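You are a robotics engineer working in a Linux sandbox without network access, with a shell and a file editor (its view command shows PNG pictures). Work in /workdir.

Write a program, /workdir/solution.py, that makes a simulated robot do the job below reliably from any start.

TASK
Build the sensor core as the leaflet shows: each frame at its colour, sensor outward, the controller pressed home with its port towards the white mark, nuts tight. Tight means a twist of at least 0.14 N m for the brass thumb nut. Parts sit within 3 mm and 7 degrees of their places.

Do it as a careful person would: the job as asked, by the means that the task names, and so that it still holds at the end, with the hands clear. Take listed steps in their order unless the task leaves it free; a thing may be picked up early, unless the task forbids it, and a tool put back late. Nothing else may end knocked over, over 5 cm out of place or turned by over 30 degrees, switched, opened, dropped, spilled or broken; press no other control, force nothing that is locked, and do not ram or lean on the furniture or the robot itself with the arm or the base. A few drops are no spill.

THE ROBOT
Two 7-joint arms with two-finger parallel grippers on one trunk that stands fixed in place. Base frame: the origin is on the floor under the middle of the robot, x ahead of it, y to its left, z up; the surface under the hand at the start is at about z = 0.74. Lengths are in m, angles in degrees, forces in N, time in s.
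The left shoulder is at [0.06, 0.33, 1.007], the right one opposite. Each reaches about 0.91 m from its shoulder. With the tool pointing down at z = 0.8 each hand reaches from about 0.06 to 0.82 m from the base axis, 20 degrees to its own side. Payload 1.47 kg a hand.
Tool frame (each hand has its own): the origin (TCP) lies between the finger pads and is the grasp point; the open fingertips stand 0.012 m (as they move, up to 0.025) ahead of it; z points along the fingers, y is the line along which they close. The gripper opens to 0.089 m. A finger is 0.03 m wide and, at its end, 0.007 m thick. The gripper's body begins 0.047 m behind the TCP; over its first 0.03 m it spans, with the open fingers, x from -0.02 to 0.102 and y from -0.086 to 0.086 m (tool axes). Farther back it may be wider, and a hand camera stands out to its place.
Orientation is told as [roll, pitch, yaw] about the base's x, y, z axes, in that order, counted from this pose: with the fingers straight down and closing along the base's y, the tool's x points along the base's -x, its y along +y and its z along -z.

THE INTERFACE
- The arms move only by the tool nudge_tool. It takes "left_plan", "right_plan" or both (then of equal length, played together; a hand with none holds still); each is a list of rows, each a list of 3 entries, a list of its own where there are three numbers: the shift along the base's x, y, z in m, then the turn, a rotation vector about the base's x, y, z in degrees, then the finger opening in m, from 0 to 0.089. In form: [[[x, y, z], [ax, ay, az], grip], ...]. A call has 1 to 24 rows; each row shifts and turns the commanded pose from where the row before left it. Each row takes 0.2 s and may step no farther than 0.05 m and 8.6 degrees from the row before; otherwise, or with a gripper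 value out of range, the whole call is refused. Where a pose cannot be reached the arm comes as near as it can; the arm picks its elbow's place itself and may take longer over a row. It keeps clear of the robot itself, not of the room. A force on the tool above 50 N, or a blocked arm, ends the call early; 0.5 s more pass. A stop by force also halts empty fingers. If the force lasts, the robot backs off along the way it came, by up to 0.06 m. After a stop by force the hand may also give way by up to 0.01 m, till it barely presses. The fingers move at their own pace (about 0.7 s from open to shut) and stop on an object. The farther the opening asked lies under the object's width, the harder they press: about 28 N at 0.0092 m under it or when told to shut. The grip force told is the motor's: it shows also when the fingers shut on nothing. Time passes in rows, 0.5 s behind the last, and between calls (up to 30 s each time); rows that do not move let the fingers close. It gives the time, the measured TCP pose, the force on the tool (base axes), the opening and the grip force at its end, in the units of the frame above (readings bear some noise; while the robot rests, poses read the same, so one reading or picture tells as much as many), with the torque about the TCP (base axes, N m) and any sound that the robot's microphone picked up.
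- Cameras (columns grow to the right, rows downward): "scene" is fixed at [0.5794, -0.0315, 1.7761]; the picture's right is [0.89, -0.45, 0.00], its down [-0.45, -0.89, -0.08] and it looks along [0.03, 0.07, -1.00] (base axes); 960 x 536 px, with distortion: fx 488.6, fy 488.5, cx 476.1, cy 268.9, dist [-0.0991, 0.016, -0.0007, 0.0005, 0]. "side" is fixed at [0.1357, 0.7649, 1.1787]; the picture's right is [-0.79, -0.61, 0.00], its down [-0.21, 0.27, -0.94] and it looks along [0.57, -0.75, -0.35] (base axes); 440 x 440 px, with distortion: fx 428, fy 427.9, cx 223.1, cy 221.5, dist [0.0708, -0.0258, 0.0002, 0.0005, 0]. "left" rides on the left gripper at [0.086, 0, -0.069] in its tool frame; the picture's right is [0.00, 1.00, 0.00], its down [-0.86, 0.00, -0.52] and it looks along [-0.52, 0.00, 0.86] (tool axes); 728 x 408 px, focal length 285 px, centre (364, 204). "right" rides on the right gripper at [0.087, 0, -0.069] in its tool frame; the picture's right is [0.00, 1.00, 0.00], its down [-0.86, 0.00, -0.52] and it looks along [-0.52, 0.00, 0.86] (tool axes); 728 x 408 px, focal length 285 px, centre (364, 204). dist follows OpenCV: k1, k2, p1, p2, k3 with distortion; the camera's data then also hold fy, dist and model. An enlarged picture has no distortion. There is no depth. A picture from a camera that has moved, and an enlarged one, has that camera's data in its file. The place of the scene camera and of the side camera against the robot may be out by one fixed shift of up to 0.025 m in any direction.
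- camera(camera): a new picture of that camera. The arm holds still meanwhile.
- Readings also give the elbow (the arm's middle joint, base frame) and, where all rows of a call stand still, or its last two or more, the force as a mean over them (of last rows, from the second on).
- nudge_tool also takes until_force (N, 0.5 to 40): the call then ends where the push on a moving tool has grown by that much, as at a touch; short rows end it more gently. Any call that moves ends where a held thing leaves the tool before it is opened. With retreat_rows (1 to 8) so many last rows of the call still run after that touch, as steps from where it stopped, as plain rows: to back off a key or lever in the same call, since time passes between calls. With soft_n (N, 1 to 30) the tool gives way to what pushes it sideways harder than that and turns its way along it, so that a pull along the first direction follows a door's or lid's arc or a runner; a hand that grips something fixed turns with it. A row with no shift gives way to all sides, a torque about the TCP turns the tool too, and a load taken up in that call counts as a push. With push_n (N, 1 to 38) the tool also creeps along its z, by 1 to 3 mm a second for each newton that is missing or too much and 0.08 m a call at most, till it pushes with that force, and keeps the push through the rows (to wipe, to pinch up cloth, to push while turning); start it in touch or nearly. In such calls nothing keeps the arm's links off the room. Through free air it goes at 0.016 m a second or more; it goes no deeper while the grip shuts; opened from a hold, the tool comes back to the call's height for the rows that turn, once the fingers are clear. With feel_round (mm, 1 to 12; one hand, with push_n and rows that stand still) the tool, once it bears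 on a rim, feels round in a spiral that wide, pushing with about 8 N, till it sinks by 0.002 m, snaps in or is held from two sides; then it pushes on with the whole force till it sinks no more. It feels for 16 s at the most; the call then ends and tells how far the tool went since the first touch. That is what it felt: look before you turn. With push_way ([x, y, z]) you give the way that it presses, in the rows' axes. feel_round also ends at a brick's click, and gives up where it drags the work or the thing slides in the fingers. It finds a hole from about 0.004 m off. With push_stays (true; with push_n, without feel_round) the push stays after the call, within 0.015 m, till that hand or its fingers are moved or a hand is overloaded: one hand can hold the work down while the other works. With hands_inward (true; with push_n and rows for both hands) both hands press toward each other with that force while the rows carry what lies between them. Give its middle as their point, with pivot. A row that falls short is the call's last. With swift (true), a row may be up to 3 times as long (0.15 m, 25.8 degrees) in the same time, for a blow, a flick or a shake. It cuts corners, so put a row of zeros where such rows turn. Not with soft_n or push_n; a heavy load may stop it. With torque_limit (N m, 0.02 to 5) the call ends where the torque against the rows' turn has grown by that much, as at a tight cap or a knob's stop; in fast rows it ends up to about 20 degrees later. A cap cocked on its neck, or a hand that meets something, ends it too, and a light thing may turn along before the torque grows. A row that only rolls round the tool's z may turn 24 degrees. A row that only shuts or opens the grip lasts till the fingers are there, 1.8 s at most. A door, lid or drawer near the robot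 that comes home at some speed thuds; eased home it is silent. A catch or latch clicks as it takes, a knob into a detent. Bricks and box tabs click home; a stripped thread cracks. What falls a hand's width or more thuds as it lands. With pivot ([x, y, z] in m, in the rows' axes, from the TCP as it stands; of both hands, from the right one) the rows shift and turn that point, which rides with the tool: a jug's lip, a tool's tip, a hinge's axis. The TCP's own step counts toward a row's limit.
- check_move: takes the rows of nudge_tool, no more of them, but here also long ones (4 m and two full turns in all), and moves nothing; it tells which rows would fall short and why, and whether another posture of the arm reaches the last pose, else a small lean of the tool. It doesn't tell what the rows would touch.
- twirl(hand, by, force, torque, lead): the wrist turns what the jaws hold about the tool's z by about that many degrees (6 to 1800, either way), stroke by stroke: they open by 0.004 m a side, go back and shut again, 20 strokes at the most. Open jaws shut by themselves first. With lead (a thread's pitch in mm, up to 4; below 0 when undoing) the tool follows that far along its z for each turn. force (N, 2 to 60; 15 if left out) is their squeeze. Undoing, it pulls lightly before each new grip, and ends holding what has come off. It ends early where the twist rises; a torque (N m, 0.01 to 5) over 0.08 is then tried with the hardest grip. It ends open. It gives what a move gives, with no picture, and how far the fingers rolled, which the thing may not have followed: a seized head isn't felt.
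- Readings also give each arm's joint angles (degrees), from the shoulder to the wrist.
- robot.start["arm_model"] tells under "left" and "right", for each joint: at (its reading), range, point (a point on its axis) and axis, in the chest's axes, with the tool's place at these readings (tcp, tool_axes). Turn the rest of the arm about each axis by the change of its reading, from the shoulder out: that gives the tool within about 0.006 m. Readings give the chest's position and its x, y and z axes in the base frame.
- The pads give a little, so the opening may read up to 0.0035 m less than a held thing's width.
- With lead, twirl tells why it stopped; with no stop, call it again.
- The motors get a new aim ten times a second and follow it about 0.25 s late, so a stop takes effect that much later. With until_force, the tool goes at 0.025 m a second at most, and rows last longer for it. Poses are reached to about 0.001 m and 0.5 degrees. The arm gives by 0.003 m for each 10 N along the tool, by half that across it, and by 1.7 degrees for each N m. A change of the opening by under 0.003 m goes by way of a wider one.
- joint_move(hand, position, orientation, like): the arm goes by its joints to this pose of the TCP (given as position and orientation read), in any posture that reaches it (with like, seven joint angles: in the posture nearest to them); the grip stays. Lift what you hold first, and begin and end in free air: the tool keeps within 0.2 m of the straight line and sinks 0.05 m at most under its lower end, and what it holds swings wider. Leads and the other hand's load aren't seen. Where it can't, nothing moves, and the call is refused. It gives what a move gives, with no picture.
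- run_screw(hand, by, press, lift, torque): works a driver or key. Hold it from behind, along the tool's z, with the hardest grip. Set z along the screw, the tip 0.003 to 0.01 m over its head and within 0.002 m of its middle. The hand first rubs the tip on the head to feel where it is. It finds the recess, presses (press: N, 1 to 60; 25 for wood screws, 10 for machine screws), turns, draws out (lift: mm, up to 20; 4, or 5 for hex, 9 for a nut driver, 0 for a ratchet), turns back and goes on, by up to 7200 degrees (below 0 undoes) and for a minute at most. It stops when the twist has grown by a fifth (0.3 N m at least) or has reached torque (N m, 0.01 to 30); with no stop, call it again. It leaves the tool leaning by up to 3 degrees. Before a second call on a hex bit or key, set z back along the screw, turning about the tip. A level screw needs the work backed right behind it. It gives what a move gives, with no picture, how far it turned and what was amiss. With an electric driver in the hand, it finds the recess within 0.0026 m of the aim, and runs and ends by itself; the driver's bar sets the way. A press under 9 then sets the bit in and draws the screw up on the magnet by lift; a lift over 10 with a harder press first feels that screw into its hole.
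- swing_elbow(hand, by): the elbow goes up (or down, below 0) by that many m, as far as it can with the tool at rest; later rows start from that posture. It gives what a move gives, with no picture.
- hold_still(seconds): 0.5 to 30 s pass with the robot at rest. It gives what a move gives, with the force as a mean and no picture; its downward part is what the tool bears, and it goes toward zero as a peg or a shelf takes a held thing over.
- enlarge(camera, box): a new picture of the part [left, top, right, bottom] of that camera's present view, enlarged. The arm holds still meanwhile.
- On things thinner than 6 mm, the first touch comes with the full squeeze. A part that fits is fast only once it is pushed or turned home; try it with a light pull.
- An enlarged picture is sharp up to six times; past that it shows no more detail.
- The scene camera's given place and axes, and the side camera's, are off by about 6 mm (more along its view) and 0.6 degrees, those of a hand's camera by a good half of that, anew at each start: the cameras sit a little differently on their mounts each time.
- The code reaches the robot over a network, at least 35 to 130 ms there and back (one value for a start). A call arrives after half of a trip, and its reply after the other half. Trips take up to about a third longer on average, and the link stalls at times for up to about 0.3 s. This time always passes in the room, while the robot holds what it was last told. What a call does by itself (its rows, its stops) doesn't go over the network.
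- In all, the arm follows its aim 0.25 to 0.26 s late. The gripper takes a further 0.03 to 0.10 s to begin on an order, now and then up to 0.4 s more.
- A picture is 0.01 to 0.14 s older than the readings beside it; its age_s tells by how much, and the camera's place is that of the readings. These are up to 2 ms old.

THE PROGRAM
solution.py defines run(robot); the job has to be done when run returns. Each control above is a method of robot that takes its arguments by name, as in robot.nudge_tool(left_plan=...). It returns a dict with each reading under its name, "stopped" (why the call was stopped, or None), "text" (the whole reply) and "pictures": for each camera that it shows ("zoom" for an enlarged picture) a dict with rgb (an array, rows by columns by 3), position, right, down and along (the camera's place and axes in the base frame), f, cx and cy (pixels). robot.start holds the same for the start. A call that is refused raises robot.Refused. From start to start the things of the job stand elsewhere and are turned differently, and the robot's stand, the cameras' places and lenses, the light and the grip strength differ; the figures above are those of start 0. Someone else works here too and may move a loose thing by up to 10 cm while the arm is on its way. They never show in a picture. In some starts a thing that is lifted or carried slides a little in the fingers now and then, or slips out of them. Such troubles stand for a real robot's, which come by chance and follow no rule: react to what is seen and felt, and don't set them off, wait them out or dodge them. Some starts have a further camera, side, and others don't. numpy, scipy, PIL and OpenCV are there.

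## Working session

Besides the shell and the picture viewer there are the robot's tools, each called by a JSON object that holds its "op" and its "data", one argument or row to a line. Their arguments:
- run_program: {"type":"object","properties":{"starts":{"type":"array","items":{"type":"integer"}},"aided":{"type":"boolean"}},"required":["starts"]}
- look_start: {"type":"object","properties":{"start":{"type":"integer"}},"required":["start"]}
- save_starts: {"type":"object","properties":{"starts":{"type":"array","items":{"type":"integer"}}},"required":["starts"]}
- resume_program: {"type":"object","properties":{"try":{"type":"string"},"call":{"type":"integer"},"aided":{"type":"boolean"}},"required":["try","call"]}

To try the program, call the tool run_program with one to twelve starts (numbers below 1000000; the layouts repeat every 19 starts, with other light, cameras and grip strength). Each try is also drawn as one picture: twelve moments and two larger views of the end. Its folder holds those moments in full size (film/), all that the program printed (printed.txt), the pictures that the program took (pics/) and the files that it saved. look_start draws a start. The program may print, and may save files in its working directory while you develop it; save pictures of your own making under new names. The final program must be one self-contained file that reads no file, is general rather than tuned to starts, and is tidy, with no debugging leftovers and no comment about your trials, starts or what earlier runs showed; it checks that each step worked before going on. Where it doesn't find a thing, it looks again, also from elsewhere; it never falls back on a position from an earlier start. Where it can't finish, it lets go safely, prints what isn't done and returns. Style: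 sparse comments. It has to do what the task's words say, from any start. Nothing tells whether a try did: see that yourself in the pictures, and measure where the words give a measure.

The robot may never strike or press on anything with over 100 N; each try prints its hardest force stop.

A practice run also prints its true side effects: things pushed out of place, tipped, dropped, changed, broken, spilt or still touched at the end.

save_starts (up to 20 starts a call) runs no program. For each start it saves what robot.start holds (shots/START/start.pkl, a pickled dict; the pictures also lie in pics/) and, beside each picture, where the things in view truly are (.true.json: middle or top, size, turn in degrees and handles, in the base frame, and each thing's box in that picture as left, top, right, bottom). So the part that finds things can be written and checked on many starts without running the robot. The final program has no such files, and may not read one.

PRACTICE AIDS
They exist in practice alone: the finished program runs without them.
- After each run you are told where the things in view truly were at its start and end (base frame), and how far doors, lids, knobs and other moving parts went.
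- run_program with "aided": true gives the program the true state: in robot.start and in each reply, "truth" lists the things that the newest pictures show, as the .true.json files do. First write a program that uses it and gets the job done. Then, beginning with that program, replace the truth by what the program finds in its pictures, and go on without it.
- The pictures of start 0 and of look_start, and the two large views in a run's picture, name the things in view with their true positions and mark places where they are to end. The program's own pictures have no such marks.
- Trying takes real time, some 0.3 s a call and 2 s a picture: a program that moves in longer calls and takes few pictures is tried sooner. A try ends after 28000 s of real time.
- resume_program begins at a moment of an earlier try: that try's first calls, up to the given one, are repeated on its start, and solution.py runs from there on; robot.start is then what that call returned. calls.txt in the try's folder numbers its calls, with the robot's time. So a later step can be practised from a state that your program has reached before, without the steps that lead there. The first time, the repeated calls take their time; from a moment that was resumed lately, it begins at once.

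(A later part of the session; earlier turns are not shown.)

```bash
cd /workdir && cat src/d_arm.py src/e_kinds.py
```

```text
# ---------------------------------------------------------------- the arms

LENS = np.array([0.0866, 0, -0.0693])
LENS_AXES = np.array([[0, -0.8563, -0.5165], [1, 0, 0], [0, -0.5165, 0.8563]])
OPEN = 0.089


def tool(p, yaw, lean=(0, 0, 0)):
    return pose(rot(lean) @ rz(yaw) @ DOWN, p)


def split(T):
    """A tool pose's lean from straight down, as a rotation vector, and its yaw."""
    lean = unit(np.cross(-EZ, T[:3, 2])) * between(-EZ, T[:3, 2])
    return lean, heading(rot(-lean) @ T[:3, 1]) - 90


def footprint(T):
    """Where the tool and its camera stand over the table."""
    return apply(T, [-0.1 * EZ, LENS])[:, :2]


def way_out(T):
    """The steepest way up that runs between the fingers."""
    return unit(EZ - T[:3, 1] * T[2, 1])


def stance(point, azimuth, distance, slant=20.0, off_axis=20.0, aside=0.0):
    """The tool pose whose camera sees the point from that azimuth, at that slant from the vertical."""
    R = rz(azimuth + 180) @ rot(EY * (off_axis - slant)) @ DOWN
    return pose(R, point - R @ (LENS + distance * rot(-EY * off_axis) @ rot(EX * aside) @ EZ))


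def zoom_box(pixels, size):
    """A box of the picture's proportions round the pixels."""
    low, high = np.clip(pixels.min(0), 0, size), np.clip(pixels.max(0), 0, size)
    half = size * np.clip(((high - low + 8) / size).max(), 1 / 6, 1) / 2
    middle = np.clip((low + high) / 2, half, size - half)
    return [int(round(v)) for v in (*(middle - half), *(middle + half))]


def camera_pose(picture):
    u, _, vt = np.linalg.svd(np.array([picture["right"], picture["down"], picture["along"]]).T)
    return pose(u @ vt, picture["position"])


HOMES = {1: tool((0.27, 0.46, 1.02), 70), -1: tool((0.31, -0.33, 1.02), -38)}


class Linkage:
    """An arm's joints, from their axes and the tool's pose at one set of angles."""

    def __init__(self, model, chest, T):
        self.zero, self.T = np.array(model["at"]), T
        self.points, self.axes = apply(chest, model["point"]), model["axis"] @ chest[:3, :3].T

    def forward(self, angles):
        """The tool's pose, and a point and the direction of each joint's axis."""
        T, points, axes = np.eye(4), [], []
        for point, axis, angle in zip(self.points, self.axes, angles - self.zero):
            points.append(apply(T, point))
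            axes.append(T[:3, :3] @ axis)
            T = T @ turned(np.eye(4), unit(axis) * angle, point)
        return T @ self.T, np.array(points), np.array(axes)

    def solve(self, goal, angles):
        """Angles near the given ones that reach the goal with the first joint kept; or None."""
        angles = np.array(angles, float)
        for _ in range(25):
            T, points, axes = self.forward(angles)
            error = np.r_[goal[:3, 3] - T[:3, 3], 0.2 * np.radians(rotvec(goal[:3, :3] @ T[:3, :3].T))]
            if norm(error) < 2e-4:
                return angles
            J = np.c_[np.cross(axes, T[:3, 3] - points), 0.2 * axes][1:]
            step = np.degrees(np.linalg.solve(J @ J.T + 2e-5 * np.eye(6), J @ error))
            angles[1:] += step * min(1, 20 / np.abs(step).max())
        return None


class Arm:
    def __init__(self, robot, readings, name):
        self.robot, self.readings, self.name = robot, readings, name
        self.side = 1 if name == "left" else -1
        self.shoulder = np.array([0.06, 0.33 * self.side, 1.007])
        self.grip, self.aim, self.mount = min(self.gap, OPEN), self.T, np.eye(4)
        self.lens = robot.start["pictures"][name]
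        self.load = self.held = self.pinch = None
        self.heard = ""
        chest = pose(np.array(readings["chest axes"]).T, readings["chest position"])
        self.linkage, self.wall = Linkage(readings["arm_model"][name], chest, self.T), -0.48
        self.home, self.avoid = HOMES[self.side], footprint(HOMES[-self.side])

    def read(self, what):
        return np.array(self.readings[f"{self.name}_{what}"], float)

    @property
    def T(self):
        R = Rotation.from_euler("xyz", self.read("orientation"), degrees=True).as_matrix()
        return pose(R @ DOWN, self.read("position"))

    @property
    def gap(self):
        return float(self.read("finger_gap"))

    @property
    def force(self):
        return self.read("ft_force")

    @property
    def parked(self):
        return norm(self.T[:3, 3] - self.home[:3, 3]) < 0.02

    @property
    def holds(self):
        return self.gap > max(0.0006, self.pinch.width * MM - 0.005)

    def call(self, control, **arguments):
        reply = getattr(self.robot, control)(**arguments)
        self.readings.update(reply)
        self.heard += str(reply.get("heard", ""))
        return reply

    def wrist(self, T):
        """How far the wrist is wound, from 0 to 360; at both ends the camera faces the shoulder."""
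        return (self.side * (split(T)[1] - heading(T[:3, 3] - self.shoulder)) + 10) % 360 - 10

    def stretch(self, T):
        d = T[:3, 3] - 0.247 * T[:3, 2] - self.shoulder
        axial = d @ T[:3, 2]
        return np.hypot(axial, norm(d - axial * T[:3, 2]) - 0.076)

    def posture(self, T):
        """Joint angles for a pose, with the elbow as upright as the wall lets it be."""
        azimuth = -self.side * heading(T[:3, 3] - 0.247 * T[:3, 2] - self.shoulder)
        angles = self.linkage.solve(T, [azimuth, 0, 0, 110, 0, 70, self.wrist(T) - 180])
        for _ in range(14):
            if angles is None or self.elbow_room(angles) > 0.025:
                break
            inward = self.linkage.solve(T, angles + np.eye(7)[0] * 4 * np.sign(angles[1]))
            if inward is None or abs(inward[6]) > 172 or self.elbow_room(inward) < self.elbow_room(angles) + 0.0005:
                break
            angles = inward
        return angles

    def elbow_room(self, angles):
        return self.linkage.forward(angles)[1][3, 1] - 0.135 - self.wall

    def swing(self, T, angles):
        """Goes to a pose by the joints."""
        orientation = Rotation.from_matrix(T[:3, :3] @ DOWN).as_euler("xyz", degrees=True)
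        try:
            reply = self.call("joint_move", hand=self.name, position=T[:3, 3].tolist(),
                              orientation=orientation.tolist(), like=angles.tolist())
        except self.robot.Refused as why:
            note("refused", why)  #dbg
            return self.move(T)
        if np.abs(self.read("joint angles") - angles).max() > 8: note("posture", angles, self.read("joint angles"))  #dbg
        self.aim = self.T if reply["stopped"] else T
        return reply["stopped"]

    def line(self, start, goal, step):
        """Poses from start to goal, turning the way round that the wrist can go."""
        (lean0, yaw0), (lean1, yaw1) = split(start), split(goal)
        swing = wrap(heading(goal[:3, 3] - self.shoulder) - heading(start[:3, 3] - self.shoulder))
        turn = self.side * (self.wrist(goal) - self.wrist(start)) + swing
        shift = goal[:3, 3] - start[:3, 3]
        count = int(max(norm(shift) / step, (norm(lean1 - lean0) + abs(turn)) / 7.5)) + 1
        return [tool(start[:3, 3] + shift * s, yaw0 + turn * s, lean0 + (lean1 - lean0) * s)
                for s in np.arange(1, count + 1) / count]

    def rows(self, start, poses):
        return [[(b[:3, 3] - a[:3, 3]).tolist(), rotvec(b[:3, :3] @ a[:3, :3].T).tolist(), self.grip]
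                for a, b in zip([start, *poses], poses)]

    def play(self, rows, **options):
        for k in range(0, len(rows), 24):
            reply = self.call("nudge_tool", **{f"{self.name}_plan": rows[k:k + 24]}, **options)
            if reply["stopped"]:
                note("stop", self.name, reply["stopped"], self.force)  #dbg
                self.aim = self.T
                break
            for shift, turn, _ in rows[k:k + 24]:
                self.aim = pose(rot(turn) @ self.aim[:3, :3], self.aim[:3, 3] + shift)
        return reply["stopped"]

    def move(self, *goals, step=0.04, **options):
        poses = [self.aim]
        for goal in goals:
            poses += self.line(poses[-1], goal, step)
        return self.play(self.rows(poses[0], poses[1:]), **options)

    def miss(self, goal, point):
        """The shift of a point in the tool frame, and the turn, that are left to reach the goal."""
        return apply(goal, point) - apply(self.T, point), rotvec(goal[:3, :3] @ self.T[:3, :3].T)

    def steer(self, shift, turn, point, count=1, **options):
        """Shifts that point and turns about it; turns finer than the arm can make are left out."""
        turn = np.clip(np.where(np.abs(turn) > 0.3, 0.8 * turn, 0), -5, 5)
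        lever = self.T[:3, :3] @ point
        shift = shift + lever - rot(turn) @ lever
        count = max(count, int(norm(shift) / 0.02) + 1)
        return self.play([[(shift / count).tolist(), (turn / count).tolist(), self.grip]] * count, **options)

    def settle(self, goal, point=np.zeros(3), within=0.7 * MM):
        for _ in range(6):
            shift, turn = self.miss(goal, point)
            if np.abs(shift).max() < within and np.abs(turn).max() < 0.45:
                return
            self.steer(0.8 * shift, turn, point)

    def fingers(self, opening):
        self.grip = float(np.clip(opening, 0, OPEN))
        self.play(self.rows(self.aim, [self.aim]))

    @property
    def hand(self):
        return hand_shape(round(self.gap / MM)), self.T

    def reaches(self, T):
        return (self.stretch(T) < 0.638 and abs(self.wrist(T) - 180) < (165 if self.side > 0 else 152)
                and norm((T[:3, 3] - 0.247 * T[:3, 2] - self.shoulder)[:2]) > 0.2
                and apply(T, hand_shape(89).corners)[:, 1].min() - 0.02 > self.wall
                and (np.linalg.norm(footprint(T)[:, None] - self.avoid, axis=-1) > [[0.21, 0.18], [0.18, 0.15]]).all())

    def works(self, T, height):
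        return self.reaches(T) and self.reaches(lifted(T, height))

    def view(self, points=None):
        """A picture from the hand's camera, enlarged round the points if there are any."""
        self.call("hold_still", seconds=0.5)
        if points is None:
            picture = self.robot.camera(camera=self.name)["pictures"][self.name]
        else:
            whole = View(self.lens, self.T @ pose(LENS_AXES, LENS) @ self.mount)
            box = zoom_box(whole.project(points), whole.size)
            picture = self.robot.enlarge(camera=self.name, box=box)["pictures"]["zoom"]
        axes = camera_pose(picture)[:3, :3]
        camera = pose(axes, self.T[:3, 3] + axes @ LENS_AXES.T @ LENS)
        fingers = Shape()
        fingers.solids = self.hand[0].solids[:6]
        return View(picture, camera @ self.mount, [(fingers, self.T)])

# ---------------------------------------------------------------- the kinds of things

@dataclass(frozen=True)
class Pinch:
    """A place to grip, in mm: the fingers close along `across` with their tips `depth` past the centre.

    With no depth, the place is so thin that the tips have to feel for what it lies on.
    """
    centre: tuple
    across: tuple
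    width: float
    depth: float
    cost: float = 0
    slope: float = 0.15

    @property
    def opening(self):
        return (self.width + (14 if self.depth else 9)) * MM

    def held(self, y, z, share=1.0, aside=0.0):
        """The thing's pose in the tool frame, from the tool's y and z in the thing's frame."""
        x = np.cross(y, z)
        tips = (np.array(self.centre) + z * (self.depth * share or -0.8) + x * aside) * MM
        return inv(pose(np.c_[x, y, z], tips - z * fingertip(self.width * MM)))


@dataclass(eq=False)
class Kind:
    """A rest is a pose in which the thing can lie on the table.

    It is the same after `period` degrees about its z, and after the half turn `swap` if it has one.
    """
    name: str
    shape: Shape
    period: float
    rests: list
    pinches: tuple = ()
    swap: tuple = None

    def spun(self, T, turn):
        return turned(T, T[:3, :3] @ turn, apply(T, self.shape.middle * (0, 0, self.period != 360)))

    @property
    def stable(self):
        return [rest for rest in self.rests if np.abs(rest[2, :3]).max() > 0.99]

    def tipping(self, rest):
        """From how far off a rest the thing still drops back into it, with a good margin."""
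        corners = apply(rest, self.shape.corners)
        return 0.55 * np.degrees(np.arctan2(np.ptp(corners[:, :2], axis=0).min(), np.ptp(corners[:, 2])))

    def tipped(self, T, rest):
        """By how many degrees a pose is off a rest."""
        if self.period == 1:
            return abs(between(T[2, :3], EZ) - between(rest[2, :3], EZ))
        return between(T[2, :3], rest[2, :3])

    def headings(self, rest, step):
        period = self.period if abs(rest[2, 2]) > 0.99 else 360
        return np.linspace(0, period, int(period / step) + 1, endpoint=False)


@dataclass(eq=False)
class Thing:
    kind: Kind
    T: np.ndarray
    score: float = 0.0
    measured: bool = False
    seated: bool = False
    edges: float = 0.0

    @property
    def body(self):
        return self.kind.shape, self.T

    @property
    def middle(self):
        return apply(self.T, self.kind.shape.middle)

    @property
    def corners(self):
        return apply(self.T, self.kind.shape.corners)


def resting(shape, turn=(0, 0, 0), height=0.0):
    R = rot(turn)
    middle = R @ shape.middle
    return pose(R, (-middle[0], -middle[1], height * MM - (shape.corners @ R[2]).min()))


def kind(name, shape, period, rests, *pinches, swap=None):
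    return Kind(name, shape, period, [resting(shape, *rest) for rest in rests], pinches, swap)


def all_round(height, width, depth, step):
    return [Pinch((0, 0, height), tuple(towards(a)), width, depth) for a in range(0, 180, step)]


X, Y, Z = (1, 0, 0), (0, 1, 0), (0, 0, 1)
UPRIGHT, RAISED, TOPPLED, FLIPPED = ((0, 0, 0), 0), ((0, 0, 0), 8), ((90, 0, 0), 0), ((180, 0, 0), 0)
FALLEN = [((tilt, 0, 0), height) for tilt in range(0, 76, 15) for height in (0, 22)]
BASE = kind("base", base_shape(), 360, [UPRIGHT], Pinch((-38.5, 0, 33), X, 6.8, 9), Pinch((38.5, 0, 33), X, 6.8, 9))
BATTERY = kind("battery", battery_shape(), 360, [UPRIGHT], Pinch((0, 0, 10.5), Y, 27.4, 5), Pinch((0, 0, 10.5), X, 62.4, 5, 20))
MOTOR = kind("motor", motor_shape(), 180, [UPRIGHT], *all_round(13, 34.8, 6, 90))
DECK = kind("deck", deck_shape(), 360, [((0, 0, 0), 10), UPRIGHT],
            Pinch((0, 0, 7), Y, 29, 3.5), Pinch((0, 0, 0.8), Y, 44, 3, 8),
            Pinch((0, 12.75, 7), X, 40, 2.5, 15), Pinch((0, -12.75, 7), X, 40, 2.5, 15))
CONTROLLER = kind("controller", controller_shape(), 360, [UPRIGHT],
                  Pinch((0, 0, 8.8), Y, 29.1, 4), Pinch((0.2, 0, 9.5), X, 52.2, 4.5, 20))
POSTS = kind("post", post_shape(), 90, [RAISED, UPRIGHT, TOPPLED], *all_round(70, 17.8, 10, 90), swap=(180, 0, 0))
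TOP_BAR = Pinch((0, 37.3, 0), Z, 2, 10, slope=0.72)
BARS = [Pinch((37.35, 0, 0), X, 8.3, 0), Pinch((-37.35, 0, 0), X, 8.3, 0), Pinch((0, -37.35, 0), Y, 8.3, 0)]
FRAMES = {colour: kind(f"{colour} frame", frame_shape(colour), 360, [((90, 0, 0), 4.3), *FALLEN, FLIPPED],
                       TOP_BAR, *BARS, swap=(0, 0, 180)) for colour in SIDES}
TOP = kind("top frame", top_shape(), 90, [UPRIGHT], *all_round(19, 22, 9, 45))
NUT = kind("nut", nut_shape(), 1, [UPRIGHT, RAISED, FLIPPED, ((180, 0, 0), 8), ((48, 0, 0), 0), ((132, 0, 0), 0), TOPPLED],
           *all_round(8, 22, 4, 15))
STAND = kind("stand", stand_shape(), 360, [UPRIGHT])
RACK = kind("rack", rack_shape(), 180, [UPRIGHT])

LEVEL, FREE, LOOSE = (5, 5, 0.01, 0.002, 0.002, 5), (4, 4, 4, 5, 5, 5), (8, 8, 8, 15, 15, 15)


def judged(kind, T, views, hiders=(), play=LEVEL, reaches=(1.6, 1.0, 0.6)):
    """The thing as fitted from that pose, scored by its edges and its colours."""
    edges, T = fit(kind.shape, T, views, play, hiders=hiders, reaches=reaches)
    return Thing(kind, T, np.sqrt(edges * max(0.0, tint(kind.shape, T, views, hiders))), edges=edges)


def merit(thing):
    return thing.score * thing.edges


def levelled(thing):
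    """The pose without the small tilt that a fit leaves on a thing that rests."""
    for rest in thing.kind.stable:
        up = thing.T[:3, :3] @ rest[2, :3]
        if between(up, EZ) < np.degrees(0.0009 / thing.kind.shape.radius):
            return turned(thing.T, np.degrees(np.cross(up, EZ)), thing.middle)
    return thing.T


def refined(kind, T, views, span, turns, hiders=(), play=LEVEL, step=0.0015):
    """The best fit near a pose, within a span and over the given turns about the vertical."""
    middle = apply(T, kind.shape.middle)
    poses = [turned(T, EZ * angle, middle) for angle in turns]
    found = sweep(kind.shape, poses, views, grid(span, step), step, hiders, keep=min(3, len(poses)))
    return max((judged(kind, T, views, hiders, play) for _, T in found), key=lambda thing: thing.score)


def search(kind, view, centre, span, rests=None, keep=3, hiders=()):
    """Things of a kind in a picture, the likeliest first."""
    fine, found = np.degrees(0.0025 / kind.shape.radius), []
    seeds = [(score, T, rest) for rest in (kind.rests[:1] if rests is None else rests)
             for score, T in spots(kind.shape, rest, kind.headings(rest, max(6, 1.5 * fine)), view, centre, span, keep)]
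    seeds.sort(key=lambda seed: -seed[0])
    for score, T, rest in seeds[:keep + 8]:
        if score > 0.55 * seeds[0][0]:
            turns = kind.headings(rest, fine)
            if kind.shape.radius > 0.085 or kind.swap and len(turns) > 100:
                turns = np.arange(-6, 7) * fine
            found.append(refined(kind, T, [view], 0.009, turns, hiders))
    return sorted(found, key=lambda thing: -thing.score)


def resolved(guess, views, hiders):
    """The thing as several pictures show it, from a guess out of the first; also how well that bears out."""
    kind, ray = guess.kind, unit(guess.middle - views[0].eye)
    level = refined(kind, guess.T, views, 0.006, [0], hiders)
    free = judged(kind, level.T, views, hiders, FREE)
    if free.edges < 0.5:
        poses = [shifted(guess.T, ray * depth) for depth in np.arange(-0.05, 0.03, 0.004)]
        for _, T in sweep(kind.shape, poses, views, grid(0.004, 0.002), 0.002, hiders, 2):
            free = max(free, judged(kind, T, views, hiders, LOOSE, (5, 4, 2.5, 1.6, 1, 0.6)), key=merit)
    return merit(level) + merit(free), free


def oriented(thing, views, hiders):
    """The thing the way round that the pictures show, where it looks much the same another way round."""
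    kind = thing.kind
    if kind.period < 360:
        return thing
    if kind not in FRAMES.values():
        return max(thing, refined(kind, kind.spun(thing.T, EZ * 180), views, 0.003, [0], hiders, FREE), key=merit)
    turns = (0, 90) if abs(thing.T[2, 2]) > 0.3 else (0,)
    poses = [faced(kind, kind.spun(thing.T, EZ * turn), views, hiders, 0) for turn in turns]
    return max((judged(kind, T, views, hiders, FREE) for T in poses), key=lambda option: option.edges)


def faced(kind, T, views, hiders, doubt):
    """A frame's pose with the sensor on the side where the pictures show it, if they leave no doubt."""
    views = [view for view in views if abs(unit(view.eye - T[:3, 3]) @ T[:3, 2]) > 0.22]
    other = kind.spun(T, EY * 180)
    return other if tint(kind.shape, other, views, hiders) > tint(kind.shape, T, views, hiders) + doubt else T


@dataclass(frozen=True, eq=False)
class Step:
    """A part's seat in the core, how far above it the fit begins (mm), and the tool's greatest lean there."""
    kind: Kind
    seat: np.ndarray
    entry: float
    lean: float

    def seats(self):
        return [self.seat @ at(yaw=a) for a in range(0, 360, max(15, int(self.kind.period)))]


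RODS = quarters([ROD, ROD])
FOOT = np.array([(x, y, 0.006) for x, y in product(np.linspace(-0.07, 0.07, 15), repeat=2)])
STEPS = [
    Step(BATTERY, at(0, -19, FLOOR), 4.1, 20),
    Step(MOTOR, at(0, 19.5, FLOOR - 0.3), 4.4, 20),
    Step(DECK, at(0, 0, SUPPORT), 5.7, 16),
    Step(CONTROLLER, at(0, 0, SUPPORT + 3.9), 6.2, 8),
    *(Step(POSTS, at(x, y, FLOOR), ROD_TIP - FLOOR, 25) for x, y in RODS),
    *(Step(FRAMES[colour], at(yaw=SIDES[colour] + 90) @ at(0, -ROD, FLOOR + 42.2) @ pose(rot(EX * 90)), 71.8, 50)
      for colour in ("blue", "green", "red", "yellow")),
    Step(TOP, at(0, 0, FLOOR + POST), ROD_TIP - FLOOR - POST, 20),
    *(Step(NUT, at(x, y, FLOOR + POST + 3), ROD_TIP - FLOOR - POST - 3, 1) for x, y in RODS),
]
```

```bash
cd /workdir && cat src/f_bench.py; cat dbg.py; cat mk
```

```text
# ---------------------------------------------------------------- finding things

AREA = (0.58, 0.02), (0.33, 0.55)
WANTED = {BASE: 1, RACK: 1, STAND: 1, TOP: 1, DECK: 1, BATTERY: 1, MOTOR: 1, CONTROLLER: 1, NUT: 4}


def ball(middle, radius):
    return middle + np.vstack([np.eye(3), -np.eye(3)]) * radius


def around(points, margin):
    return np.vstack([points + shift for shift in ball(0, margin)])


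class Bench:
    """What lies where, and how the arms get about among it."""

    def __init__(self, robot):
        readings = dict(robot.start)
        self.robot, self.arms = robot, [Arm(robot, readings, name) for name in ("left", "right")]
        self.things, self.phantoms, self.core, self.scene_shift = [], [], None, np.zeros(3)

    def other(self, arm):
        return self.arms[arm is self.arms[0]]

    def nearest(self, point):
        return min(self.arms, key=lambda arm: norm(arm.shoulder - point))

    def loose(self, kind):
        return [thing for thing in self.things if thing.kind is kind and not thing.seated]

    def near(self, point, reach, *but):
        return [thing.body for thing in self.things
                if thing not in but and norm(thing.middle - point) < reach + thing.kind.shape.radius]

    def clearance(self, points, *but):
        """How near the points come to any thing, up to 30 mm."""
        least = 0.03
        for thing in self.things:
            close = points[np.linalg.norm(points - thing.middle, axis=1) < thing.kind.shape.radius + least]
            if thing not in but and len(close):
                least = min(least, thing.kind.shape.gap(apply(inv(thing.T), close)))
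        return least

    def ceiling(self, *but):
        """The height at which one passes over everything that is not in a hand."""
        but = (*but, *(arm.load for arm in self.arms))
        return max([TABLE + ROD_TIP * MM, *(t.corners[:, 2].max() for t in self.things if t not in but)]) + 0.022

    def above_all(self, arm, T):
        """The pose raised till the hand and its load pass over everything."""
        points = apply(T, arm.hand[0].corners)
        if arm.load:
            points = np.vstack([points, apply(T @ arm.held, arm.load.kind.shape.corners)])
        return lifted(T, max(0, self.ceiling() - points[:, 2].min()))

    def rise(self, arm):
        top = self.above_all(arm, arm.aim)
        if top[2, 3] - arm.aim[2, 3] > 0.003:
            arm.move(top, step=0.02 if arm.load else 0.035)
            self.check_hold(arm)

    def cross(self, arm, goal, splits=3):
        """Goes by the joints, in halves where the hand would sag or the elbow would near the wall."""
        now, angles = arm.read("joint angles"), arm.posture(goal)
        if angles is None:
            return arm.move(goal)
        path = np.linspace(now, angles, 11)
        sags = [self.above_all(arm, T)[2, 3] - T[2, 3] for T in (arm.linkage.forward(a)[0] for a in path)]
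        rooms = [arm.elbow_room(a) for a in path]
        if splits and (max(sags) > sags[0] + 0.007 or min(rooms) < min(rooms[0], rooms[-1], 0.003) - 0.001):
            line = [arm.aim, *arm.line(arm.aim, goal, 0.005)]
            half = self.above_all(arm, line[len(line) // 2])
            return self.cross(arm, half, splits - 1) or self.cross(arm, goal, splits - 1)
        return arm.swing(goal, angles)

    def travel(self, arm, goal):
        """Up, across and carefully down."""
        self.rise(arm)
        over = self.above_all(arm, goal)
        stopped = self.cross(arm, over)
        if not stopped and over[2, 3] - goal[2, 3] > 0.003:
            stopped = arm.move(goal, step=0.01, until_force=8)
        shift, turn = arm.miss(goal, np.zeros(3))
        if stopped or norm(shift) > 0.012 or norm(turn) > 3:
            note("short", shift * 1e3, turn, arm.read("joint angles"), arm.wrist(goal), arm.stretch(goal), stopped)  #dbg
            arm.aim = arm.T
            self.check_hold(arm)
            raise Trouble(f"the {arm.name} hand did not get there")

    def check_hold(self, arm):
        """Keeps track of the held thing; one that has gone is looked for under the last stretch of its way."""
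        thing = arm.load
        if thing and arm.holds:
            thing.T = arm.T @ arm.held
        elif thing:
            thing.T = shifted(thing.T, (arm.T @ arm.held - thing.T)[:3, 3] / 2)
            thing.measured, thing.score, arm.load = False, 1.0, None
            if not self.on_core(thing):
                thing.T = lifted(thing.T, TABLE - thing.corners[:, 2].min())
            raise Trouble(f"the {thing.kind.name} slipped out of the fingers")

    def on_core(self, thing):
        return self.core is not None and np.abs(apply(inv(self.core.T), thing.middle)[:2]).max() < 0.06

    def park(self, arm):
        if not arm.parked:
            self.travel(arm, arm.home)

    def stances(self, arm, point, wrists, distance, slant, **style):
        """The poses, with these windings of the wrist, from which the arm can look at the point."""
        for more, wrist in product((0, 12, 24), wrists):
            T = stance(point, heading(arm.shoulder - point) + arm.side * wrist, distance, slant + more, **style)
            if arm.reaches(T) and arm.reaches(self.above_all(arm, T)):
                yield self.above_all(arm, T)

    def look(self, arm, point, wrists, distance, slant, zoom=None, **style):
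        T = next(self.stances(arm, point, wrists, distance, slant, **style), None)
        if T is None:
            T = next(self.stances(arm, point, range(35, 320, 15), distance + 0.08, slant + 6), None)
        if T is None:
            raise Trouble(f"the {arm.name} hand cannot look there")
        self.park(self.other(arm))
        self.travel(arm, T)
        return arm.view(zoom)

    def overview(self):
        for arm in self.arms:
            self.park(arm)
        picture = self.robot.start["pictures"]["scene"]
        whole = View(picture, shifted(camera_pose(picture), self.scene_shift))
        tiles = []
        for (x0, x1), (y0, y1) in product(((0.24, 0.62), (0.53, 0.91)), ((-0.56, -0.12), (-0.2, 0.24), (0.16, 0.6))):
            box = zoom_box(whole.project(np.c_[rect(x0, x1, y0, y1), [TABLE] * 4]), whole.size)
            tiles.append(self.robot.enlarge(camera="scene", box=box)["pictures"]["zoom"])
        keep("overview", tiles=tiles)  #dbg
        return stitched(tiles, whole.camera)

    def lookouts(self):
        """Views of the whole table: from above, and then from either hand."""
        yield self.overview(), *AREA
        for wrists, x, y in product(((50, 70), (300, 280)), (0.44, 0.68), (-0.12, -0.34, 0.12, 0.36)):
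            point = np.array([x, y, TABLE])
            yield self.look(self.nearest(point), point, wrists, 0.36, 22, ball(point, 0.17)), point[:2], 0.17

    def is_new(self, thing, *but):
        """Whether a sighting is neither a thing that is known already nor a part of one."""
        for other in self.things + self.phantoms:
            if other in but:
                continue
            if other.kind is thing.kind and norm(other.middle - thing.middle) < 0.016:
                return False
            shape = other.kind.shape
            inside = np.abs(apply(inv(other.T), thing.middle) - shape.middle) < shape.corners.max(0) - shape.middle
            if other in self.things and not other.measured and other.kind is not STAND and inside[:2].all():
                return False
        return True

    def notice(self, kind, view, centre, span, rests=None):
        missing = WANTED.get(kind, 4 if kind is POSTS else 1) - sum(thing.kind is kind for thing in self.things)
        for thing in search(kind, view, centre, span, rests, keep=2 * missing + 2) if missing else ():
            if missing and thing.score > 0.4 and self.is_new(thing) and not self.on_core(thing):
                note("noticed", thing)  #dbg
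                self.things.append(thing)
                missing -= 1

    def review(self, view, point, *but):
        """Corrects the places of the things near a point that were only seen from afar."""
        for thing in self.things:
            if not thing.measured and thing not in but and norm(thing.middle - point) < 0.13 + thing.kind.shape.radius:
                better = refined(thing.kind, thing.T, [view], 0.015, (-2, 0, 2), self.near(thing.middle, 0.06, thing))
                if better.score > 0.5:
                    thing.T, thing.measured = better.T, True

    def aspects(self, arm, thing):
        """Windings of the wrist for two looks at a thing, and their slant; a frame is never seen edge-on."""
        if thing.kind not in FRAMES.values() or abs(thing.T[2, 2]) > 0.7:
            return (55, 40, 75), (140, 120, 300, 312), 24
        first = 30 + (arm.side * (heading(thing.T[:3, 2]) + 45 - heading(arm.shoulder - thing.middle)) - 30) % 90
        return (first, first + 12, first - 12), (first + 90, first + 75, (first + 270) % 360, first + 180), 44

    def guesses(self, thing, view):
        """Where a picture shows that the thing may be: where it was, under that, or somewhere near."""
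        kind, point = thing.kind, thing.middle
        hiders = self.near(point, 0.2, thing)
        turns = [a + b for a in (0, 180)[:1 + (kind.period == 360)] for b in (-4, 0, 4)]
        falls = np.arange(0, thing.corners[:, 2].min() - TABLE, 0.02) if self.on_core(thing) else []
        known = [refined(kind, lifted(thing.T, -fall), [view], 0.02, turns, hiders) for fall in (0, *falls[1:])]
        found = search(kind, view, point, 0.02, kind.rests, 1, hiders) if kind is NUT else []
        if max(guess.score for guess in known + found) < (0.55 if thing.score < 1 else 0.75):
            found += search(kind, view, point, 0.13, kind.rests, 3, hiders)
        guesses = known + [guess for guess in found if not self.on_core(guess)]
        return sorted((g for g in guesses if g.score > 0.25 and self.is_new(g, thing)), key=lambda g: -g.score)

    def locate(self, thing):
        """Measures a thing from two sides, also if it has moved or fallen; tells whether it is there."""
        arm = self.nearest(thing.middle)
        wrists, _, slant = self.aspects(arm, thing)
        wide = self.look(arm, thing.middle, wrists, 0.3, slant, ball(thing.middle, thing.kind.shape.radius + 0.11))
        self.review(wide, thing.middle, thing)
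        guesses = self.guesses(thing, wide)
        snap("wide", [wide], guesses[:1], [thing])  #dbg
        if not guesses:
            return False
        middle, (_, wrists, slant) = guesses[0].middle, self.aspects(arm, guesses[0])
        close = self.look(arm, middle, wrists, 0.26, slant, around(guesses[0].corners, 0.02))
        views, hiders = [wide, close], self.near(middle, 0.1, thing)
        _, best = max((resolved(guess, views, hiders) for guess in guesses[:8] if norm(guess.middle - middle) < 0.03),
                      key=lambda option: option[0])
        best = oriented(best, views, hiders)
        note("located", best, "from", guesses[:3], "was", thing)  #dbg
        snap("close", views, [best])  #dbg
        if best.score < 0.45:
            return False
        thing.T, thing.score, thing.measured = levelled(best), best.score, True
        return True

    def find(self, kind):
        """A loose thing of that kind, measured from close by; one that is on the core comes first."""
        lookouts = self.lookouts()
        while True:
            for thing in sorted(self.loose(kind), key=lambda t: (not self.on_core(t), -t.score)):
                if self.locate(thing):
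                    return thing
                self.things.remove(thing)
                self.phantoms.append(thing)
            lookout = next(lookouts, None)
            if lookout is None:
                doubts, self.phantoms = self.phantoms, []
                raise (Trouble if doubts else Lost)(f"the {kind.name} is nowhere to be seen")
            self.notice(kind, *lookout, kind.rests)

    def move_core(self, T):
        back = inv(self.core.T)
        for thing in self.things:
            if thing.seated and thing is not self.core:
                thing.T = T @ back @ thing.T
        self.core.T = pose(rz(heading(T[:3, 0])), (*T[:2, 3], TABLE))

    def assembly(self):
        """The core as it stands, as one kind of thing; the frames have too much play to go by."""
        shape, back = Shape(), inv(self.core.T)
        shape.marks = BASE.shape.marks
        for thing in self.things:
            if thing.seated:
                edges = len(shape.rows)
                shape.include(thing.kind.shape, back @ thing.T)
                if thing.kind not in (BASE, POSTS, TOP):
                    del shape.rows[edges:]
        return Kind("base", shape, 360, [np.eye(4)])

    def find_core(self, arm):
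        """Looks for the core where it stood, and all over the table if it is gone."""
        kind, middle = self.assembly(), self.core.middle - EZ * 0.025
        wide = self.look(arm, middle, (55, 40), 0.36, 22, ball(middle, 0.2))
        guesses = [refined(kind, self.core.T, [wide], 0.035, (-3, 0, 3), step=0.002)]
        lookouts = chain([(wide, middle[:2], 0.14)], self.lookouts())
        while max(guess.score for guess in guesses) < 0.5:
            lookout = next(lookouts, None)
            if lookout is None:
                raise Lost("the base is nowhere to be seen")
            guesses += search(kind, *lookout)
        self.move_core(max(guesses, key=lambda guess: guess.score).T)
        self.core.measured = True
        note("core found", self.core, [g.score for g in guesses])  #dbg

    def calibrate(self, arm):
        """Finds how the hand's camera really sits, and where the base really is."""
        self.find_core(arm)
        middle, views = self.core.middle - EZ * 0.025, []
        for wrist, distance, slant, off_axis, aside in ((45, 0.27, 14, 24, 22), (95, 0.36, 38, 22, -18),
                                                        (160, 0.27, 12, 12, 0), (230, 0.3, 20, 26, 20),
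                                                        (280, 0.28, 30, 12, -22), (310, 0.38, 36, 24, 0)):
            wrists = [wrist + (a if wrist > 180 else -a) for a in (0, 20, 40, 60, 80)] + [50, 305]
            views.append(self.look(arm, middle, wrists, distance, slant, around(self.core.corners, 0.008),
                                   off_axis=off_axis, aside=aside))
        change, T = calibrate(BASE.shape, self.core.T, views)
        scores = [agreement(BASE.shape, T, [view]) for view in views]
        note("calibrated", arm.name, change, T, np.round(scores, 2))  #dbg
        snap("calib", views, [Thing(BASE, T)])  #dbg
        if min(scores) < 0.45:
            raise Trouble(f"the {arm.name} camera does not agree with itself")
        arm.mount = arm.mount @ change
        self.move_core(T)

    def survey(self):
        """Finds the base and all that is in plain sight."""
        for view, centre, span in self.lookouts():
            for kind in WANTED:
                self.notice(kind, view, centre, span)
            if all(self.loose(kind) for kind in (BASE, STAND, RACK)):
                break
        else:
            raise Lost("the base, the posts or the frames are nowhere to be seen")
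        (self.core,), (stand,), (rack,) = (self.loose(kind) for kind in (BASE, STAND, RACK))
        self.core.seated = self.core.measured = True
        self.things += [Thing(POSTS, stand.T @ at(24, y, 8), 0.6) for y in (72, 24, -24, -72)]
        slots = [rack.T @ at(0, y, 45.8) @ pose(rot(EX * 90)) for y in SLOTS]
        self.things += [Thing(kind, T, 0.6) for kind, T in zip(FRAMES.values(), slots)]
        snap("survey", [view], self.things)  #dbg

    def align_scene(self, seen):
        """Corrects what the fixed camera showed by the base's true place, and learns how far the table goes."""
        shift = (self.core.T - seen)[:3, 3] * (1, 1, 0)
        if norm(shift) < 0.035:
            self.scene_shift = shift
            for thing in self.things:
                if thing is not self.core:
                    thing.T = shifted(thing.T, shift)
        right = self.arms[1]
        right.wall = min(right.wall, *(thing.middle[1] - 0.15 for thing in self.things if thing.score >= 0.6))

    def sort_frames(self):
        """Tells which frame stands in which slot of the rack."""
        frames = [thing for thing in self.things if thing.kind in FRAMES.values()]
        (rack,) = self.loose(RACK)
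        middle = np.mean([frame.middle for frame in frames], 0)
        views = [self.look(self.nearest(middle), middle, wrists, 0.34, 36, ball(middle, 0.12))
                 for wrists in ((45, 60), (110, 90, 300))]
        found = refined(RACK, rack.T, views, 0.02, (-2, 0, 2), [frame.body for frame in frames])
        if found.score < 0.4:
            found = max([found, *search(RACK, views[0], middle[:2], 0.13)], key=lambda thing: thing.score)
        note("rack", found)  #dbg
        back = inv(rack.T)
        for thing in (rack, *frames):
            thing.T, thing.measured = found.T @ back @ thing.T, True
        tints = []
        for frame in frames:
            hiders = self.near(middle, 0.1, frame)
            poses = [frame.T, turned(frame.T, EZ * 180, frame.middle)]
            (_, T), = sweep(frame.kind.shape, poses, views, grid(0.006, 0.001), 0.001, hiders, 1)
            frame.T = fit(frame.kind.shape, T, views, FREE, hiders=hiders)[1]
            tints.append({kind: tint(kind.shape, frame.T, views, hiders) for kind in FRAMES.values()})
        order = max(permutations(FRAMES.values()), key=lambda kinds: sum(t[k] for t, k in zip(tints, kinds)))
        for frame, kind in zip(frames, order):
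            frame.kind = kind
        note("frames", frames, [np.round(list(t.values()), 2) for t in tints])  #dbg
        snap("frames", views, [*frames, rack])  #dbg

# ---- debugging
import pickle, time, os
_D = {"b": None, "n": 0, "t0": time.time()}
def _f(w):
    if isinstance(w, Thing): return f"<{w.kind.name} {_f(w.T)} s{w.score:.2f}>"
    if isinstance(w, np.ndarray) and w.shape == (4, 4):
        t = np.degrees(np.arccos(np.clip(w[2, 2], -1, 1)))
        return f"({w[0,3]*1e3:.1f},{w[1,3]*1e3:.1f},{w[2,3]*1e3:.1f}|{heading(w[:3,0]):.1f}" + (f" t{t:.1f})" if t > .05 else ")")
    if isinstance(w, np.ndarray): return "[" + " ".join(f"{v:.1f}" if abs(v) > 1 else f"{v:.2f}" for v in w.ravel()) + "]"
    if isinstance(w, (list, tuple)): return "[" + " ".join(map(_f, w)) + "]"
    if isinstance(w, Pinch): return f"w{w.width}"
    if isinstance(w, float): return f"{w:.3g}"
    return str(w)
def note(*words):
    b = _D["b"]
    with open("log.txt", "a") as f:
        f.write((f"{b.arms[0].readings['time']:.0f} #{_D['calls']} " + (f"[real {time.time() - _D['t0']:.0f} cpu {time.process_time():.0f}] " if str(words[0]).startswith("====") else "") if b else "") + " ".join(map(_f, words)) + "\n")
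def keep(tag, **data):
    _D["n"] += 1
    pickle.dump(data, open(f"k{_D['n']:03d}_{tag}.pkl", "wb"))
def snap(tag, views, things, others=()):
    _D["n"] += 1
    ims = []
    for v in views:
        im = (255 * (v.rgb[..., ::-1] / 255.) ** .75).astype(np.uint8)
        for group, col in ((others, (0, 255, 255)), (things, (255, 0, 255))):
            for t in group:
                hid = [o.body for o in _D["b"].things if o.kind is not t.kind or norm(o.middle - t.middle) > .025]
                for p in v.outline(*t.body, hid, 250)[1]: cv2.circle(im, tuple(((p - .5) * 16).astype(int)), 12, col, -1, cv2.LINE_AA, 4)
        ims.append(im)
    cv2.imwrite(f"k{_D['n']:03d}_{tag}.jpg", np.hstack(ims) if len(ims) < 3 else np.vstack([np.hstack(ims[:3]), np.hstack(ims[3:])]), [1, 88])
    data = dict(views=[dict(jpg=cv2.imencode(".jpg", v.rgb, [1, 96, 7, 0x111111])[1], f=v.f, cx=v.centre[0], cy=v.centre[1], camera=v.camera,
                            hiders=[(s.solids, T) for s, T in v.hiders]) for v in views],
                things=[(t.kind.name, t.T) for t in things], world=[(t.kind.name, t.T, t.seated, t.measured) for t in _D["b"].things])
    pickle.dump(data, open(f"k{_D['n']:03d}_{tag}.pkl", "wb"))
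    note(f"  snap k{_D['n']:03d}_{tag}")
class _Count:
    def __init__(s, r): s._r = r
    def __getattr__(s, k):
        a = getattr(s._r, k)
        if k in ("start", "Refused"): return a
        def g(**kw):
            _D["calls"] += 1
            if time.time() - _D["t0"] > _D.get("limit", 6300):
                _D["limit"] = 1e9
                raise Lost("out of real time")
            r = a(**kw)
            for line in r.get("text", "").split("\n"):
                if any(w in line for w in ("sound", "heard", "click", "thud", "microphone", "crack", "slid", "left the")): note("SOUND", line, [k for k in r if not k.startswith(("left", "right"))])
            if "right_elbow" in r:
                with open("poses.txt", "a") as f:
                    f.write(repr((_D["calls"], k, {n: r[n] for n in r if n.startswith(("left_", "right_")) or n in ("time", "stopped")}, kw)) + "\n")
            return r
        return g
def begin(b):
    _D["b"], _D["calls"] = b, 0
    b.robot = _Count(b.robot)
    for a in b.arms: a.robot = b.robot
def only(b, steps): return steps
#!/bin/bash
# ./mk: development build; ./mk final: the clean program
cd /workdir
if [ "$1" = final ]; then cat src/[a-y]_*.py | grep -v '#dbg' > solution.py
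else cat src/[a-y]_*.py dbg.py $1 > solution.py; fi
python3 -m py_compile solution.py && python3 -m pyflakes solution.py 2>/dev/null | head
```

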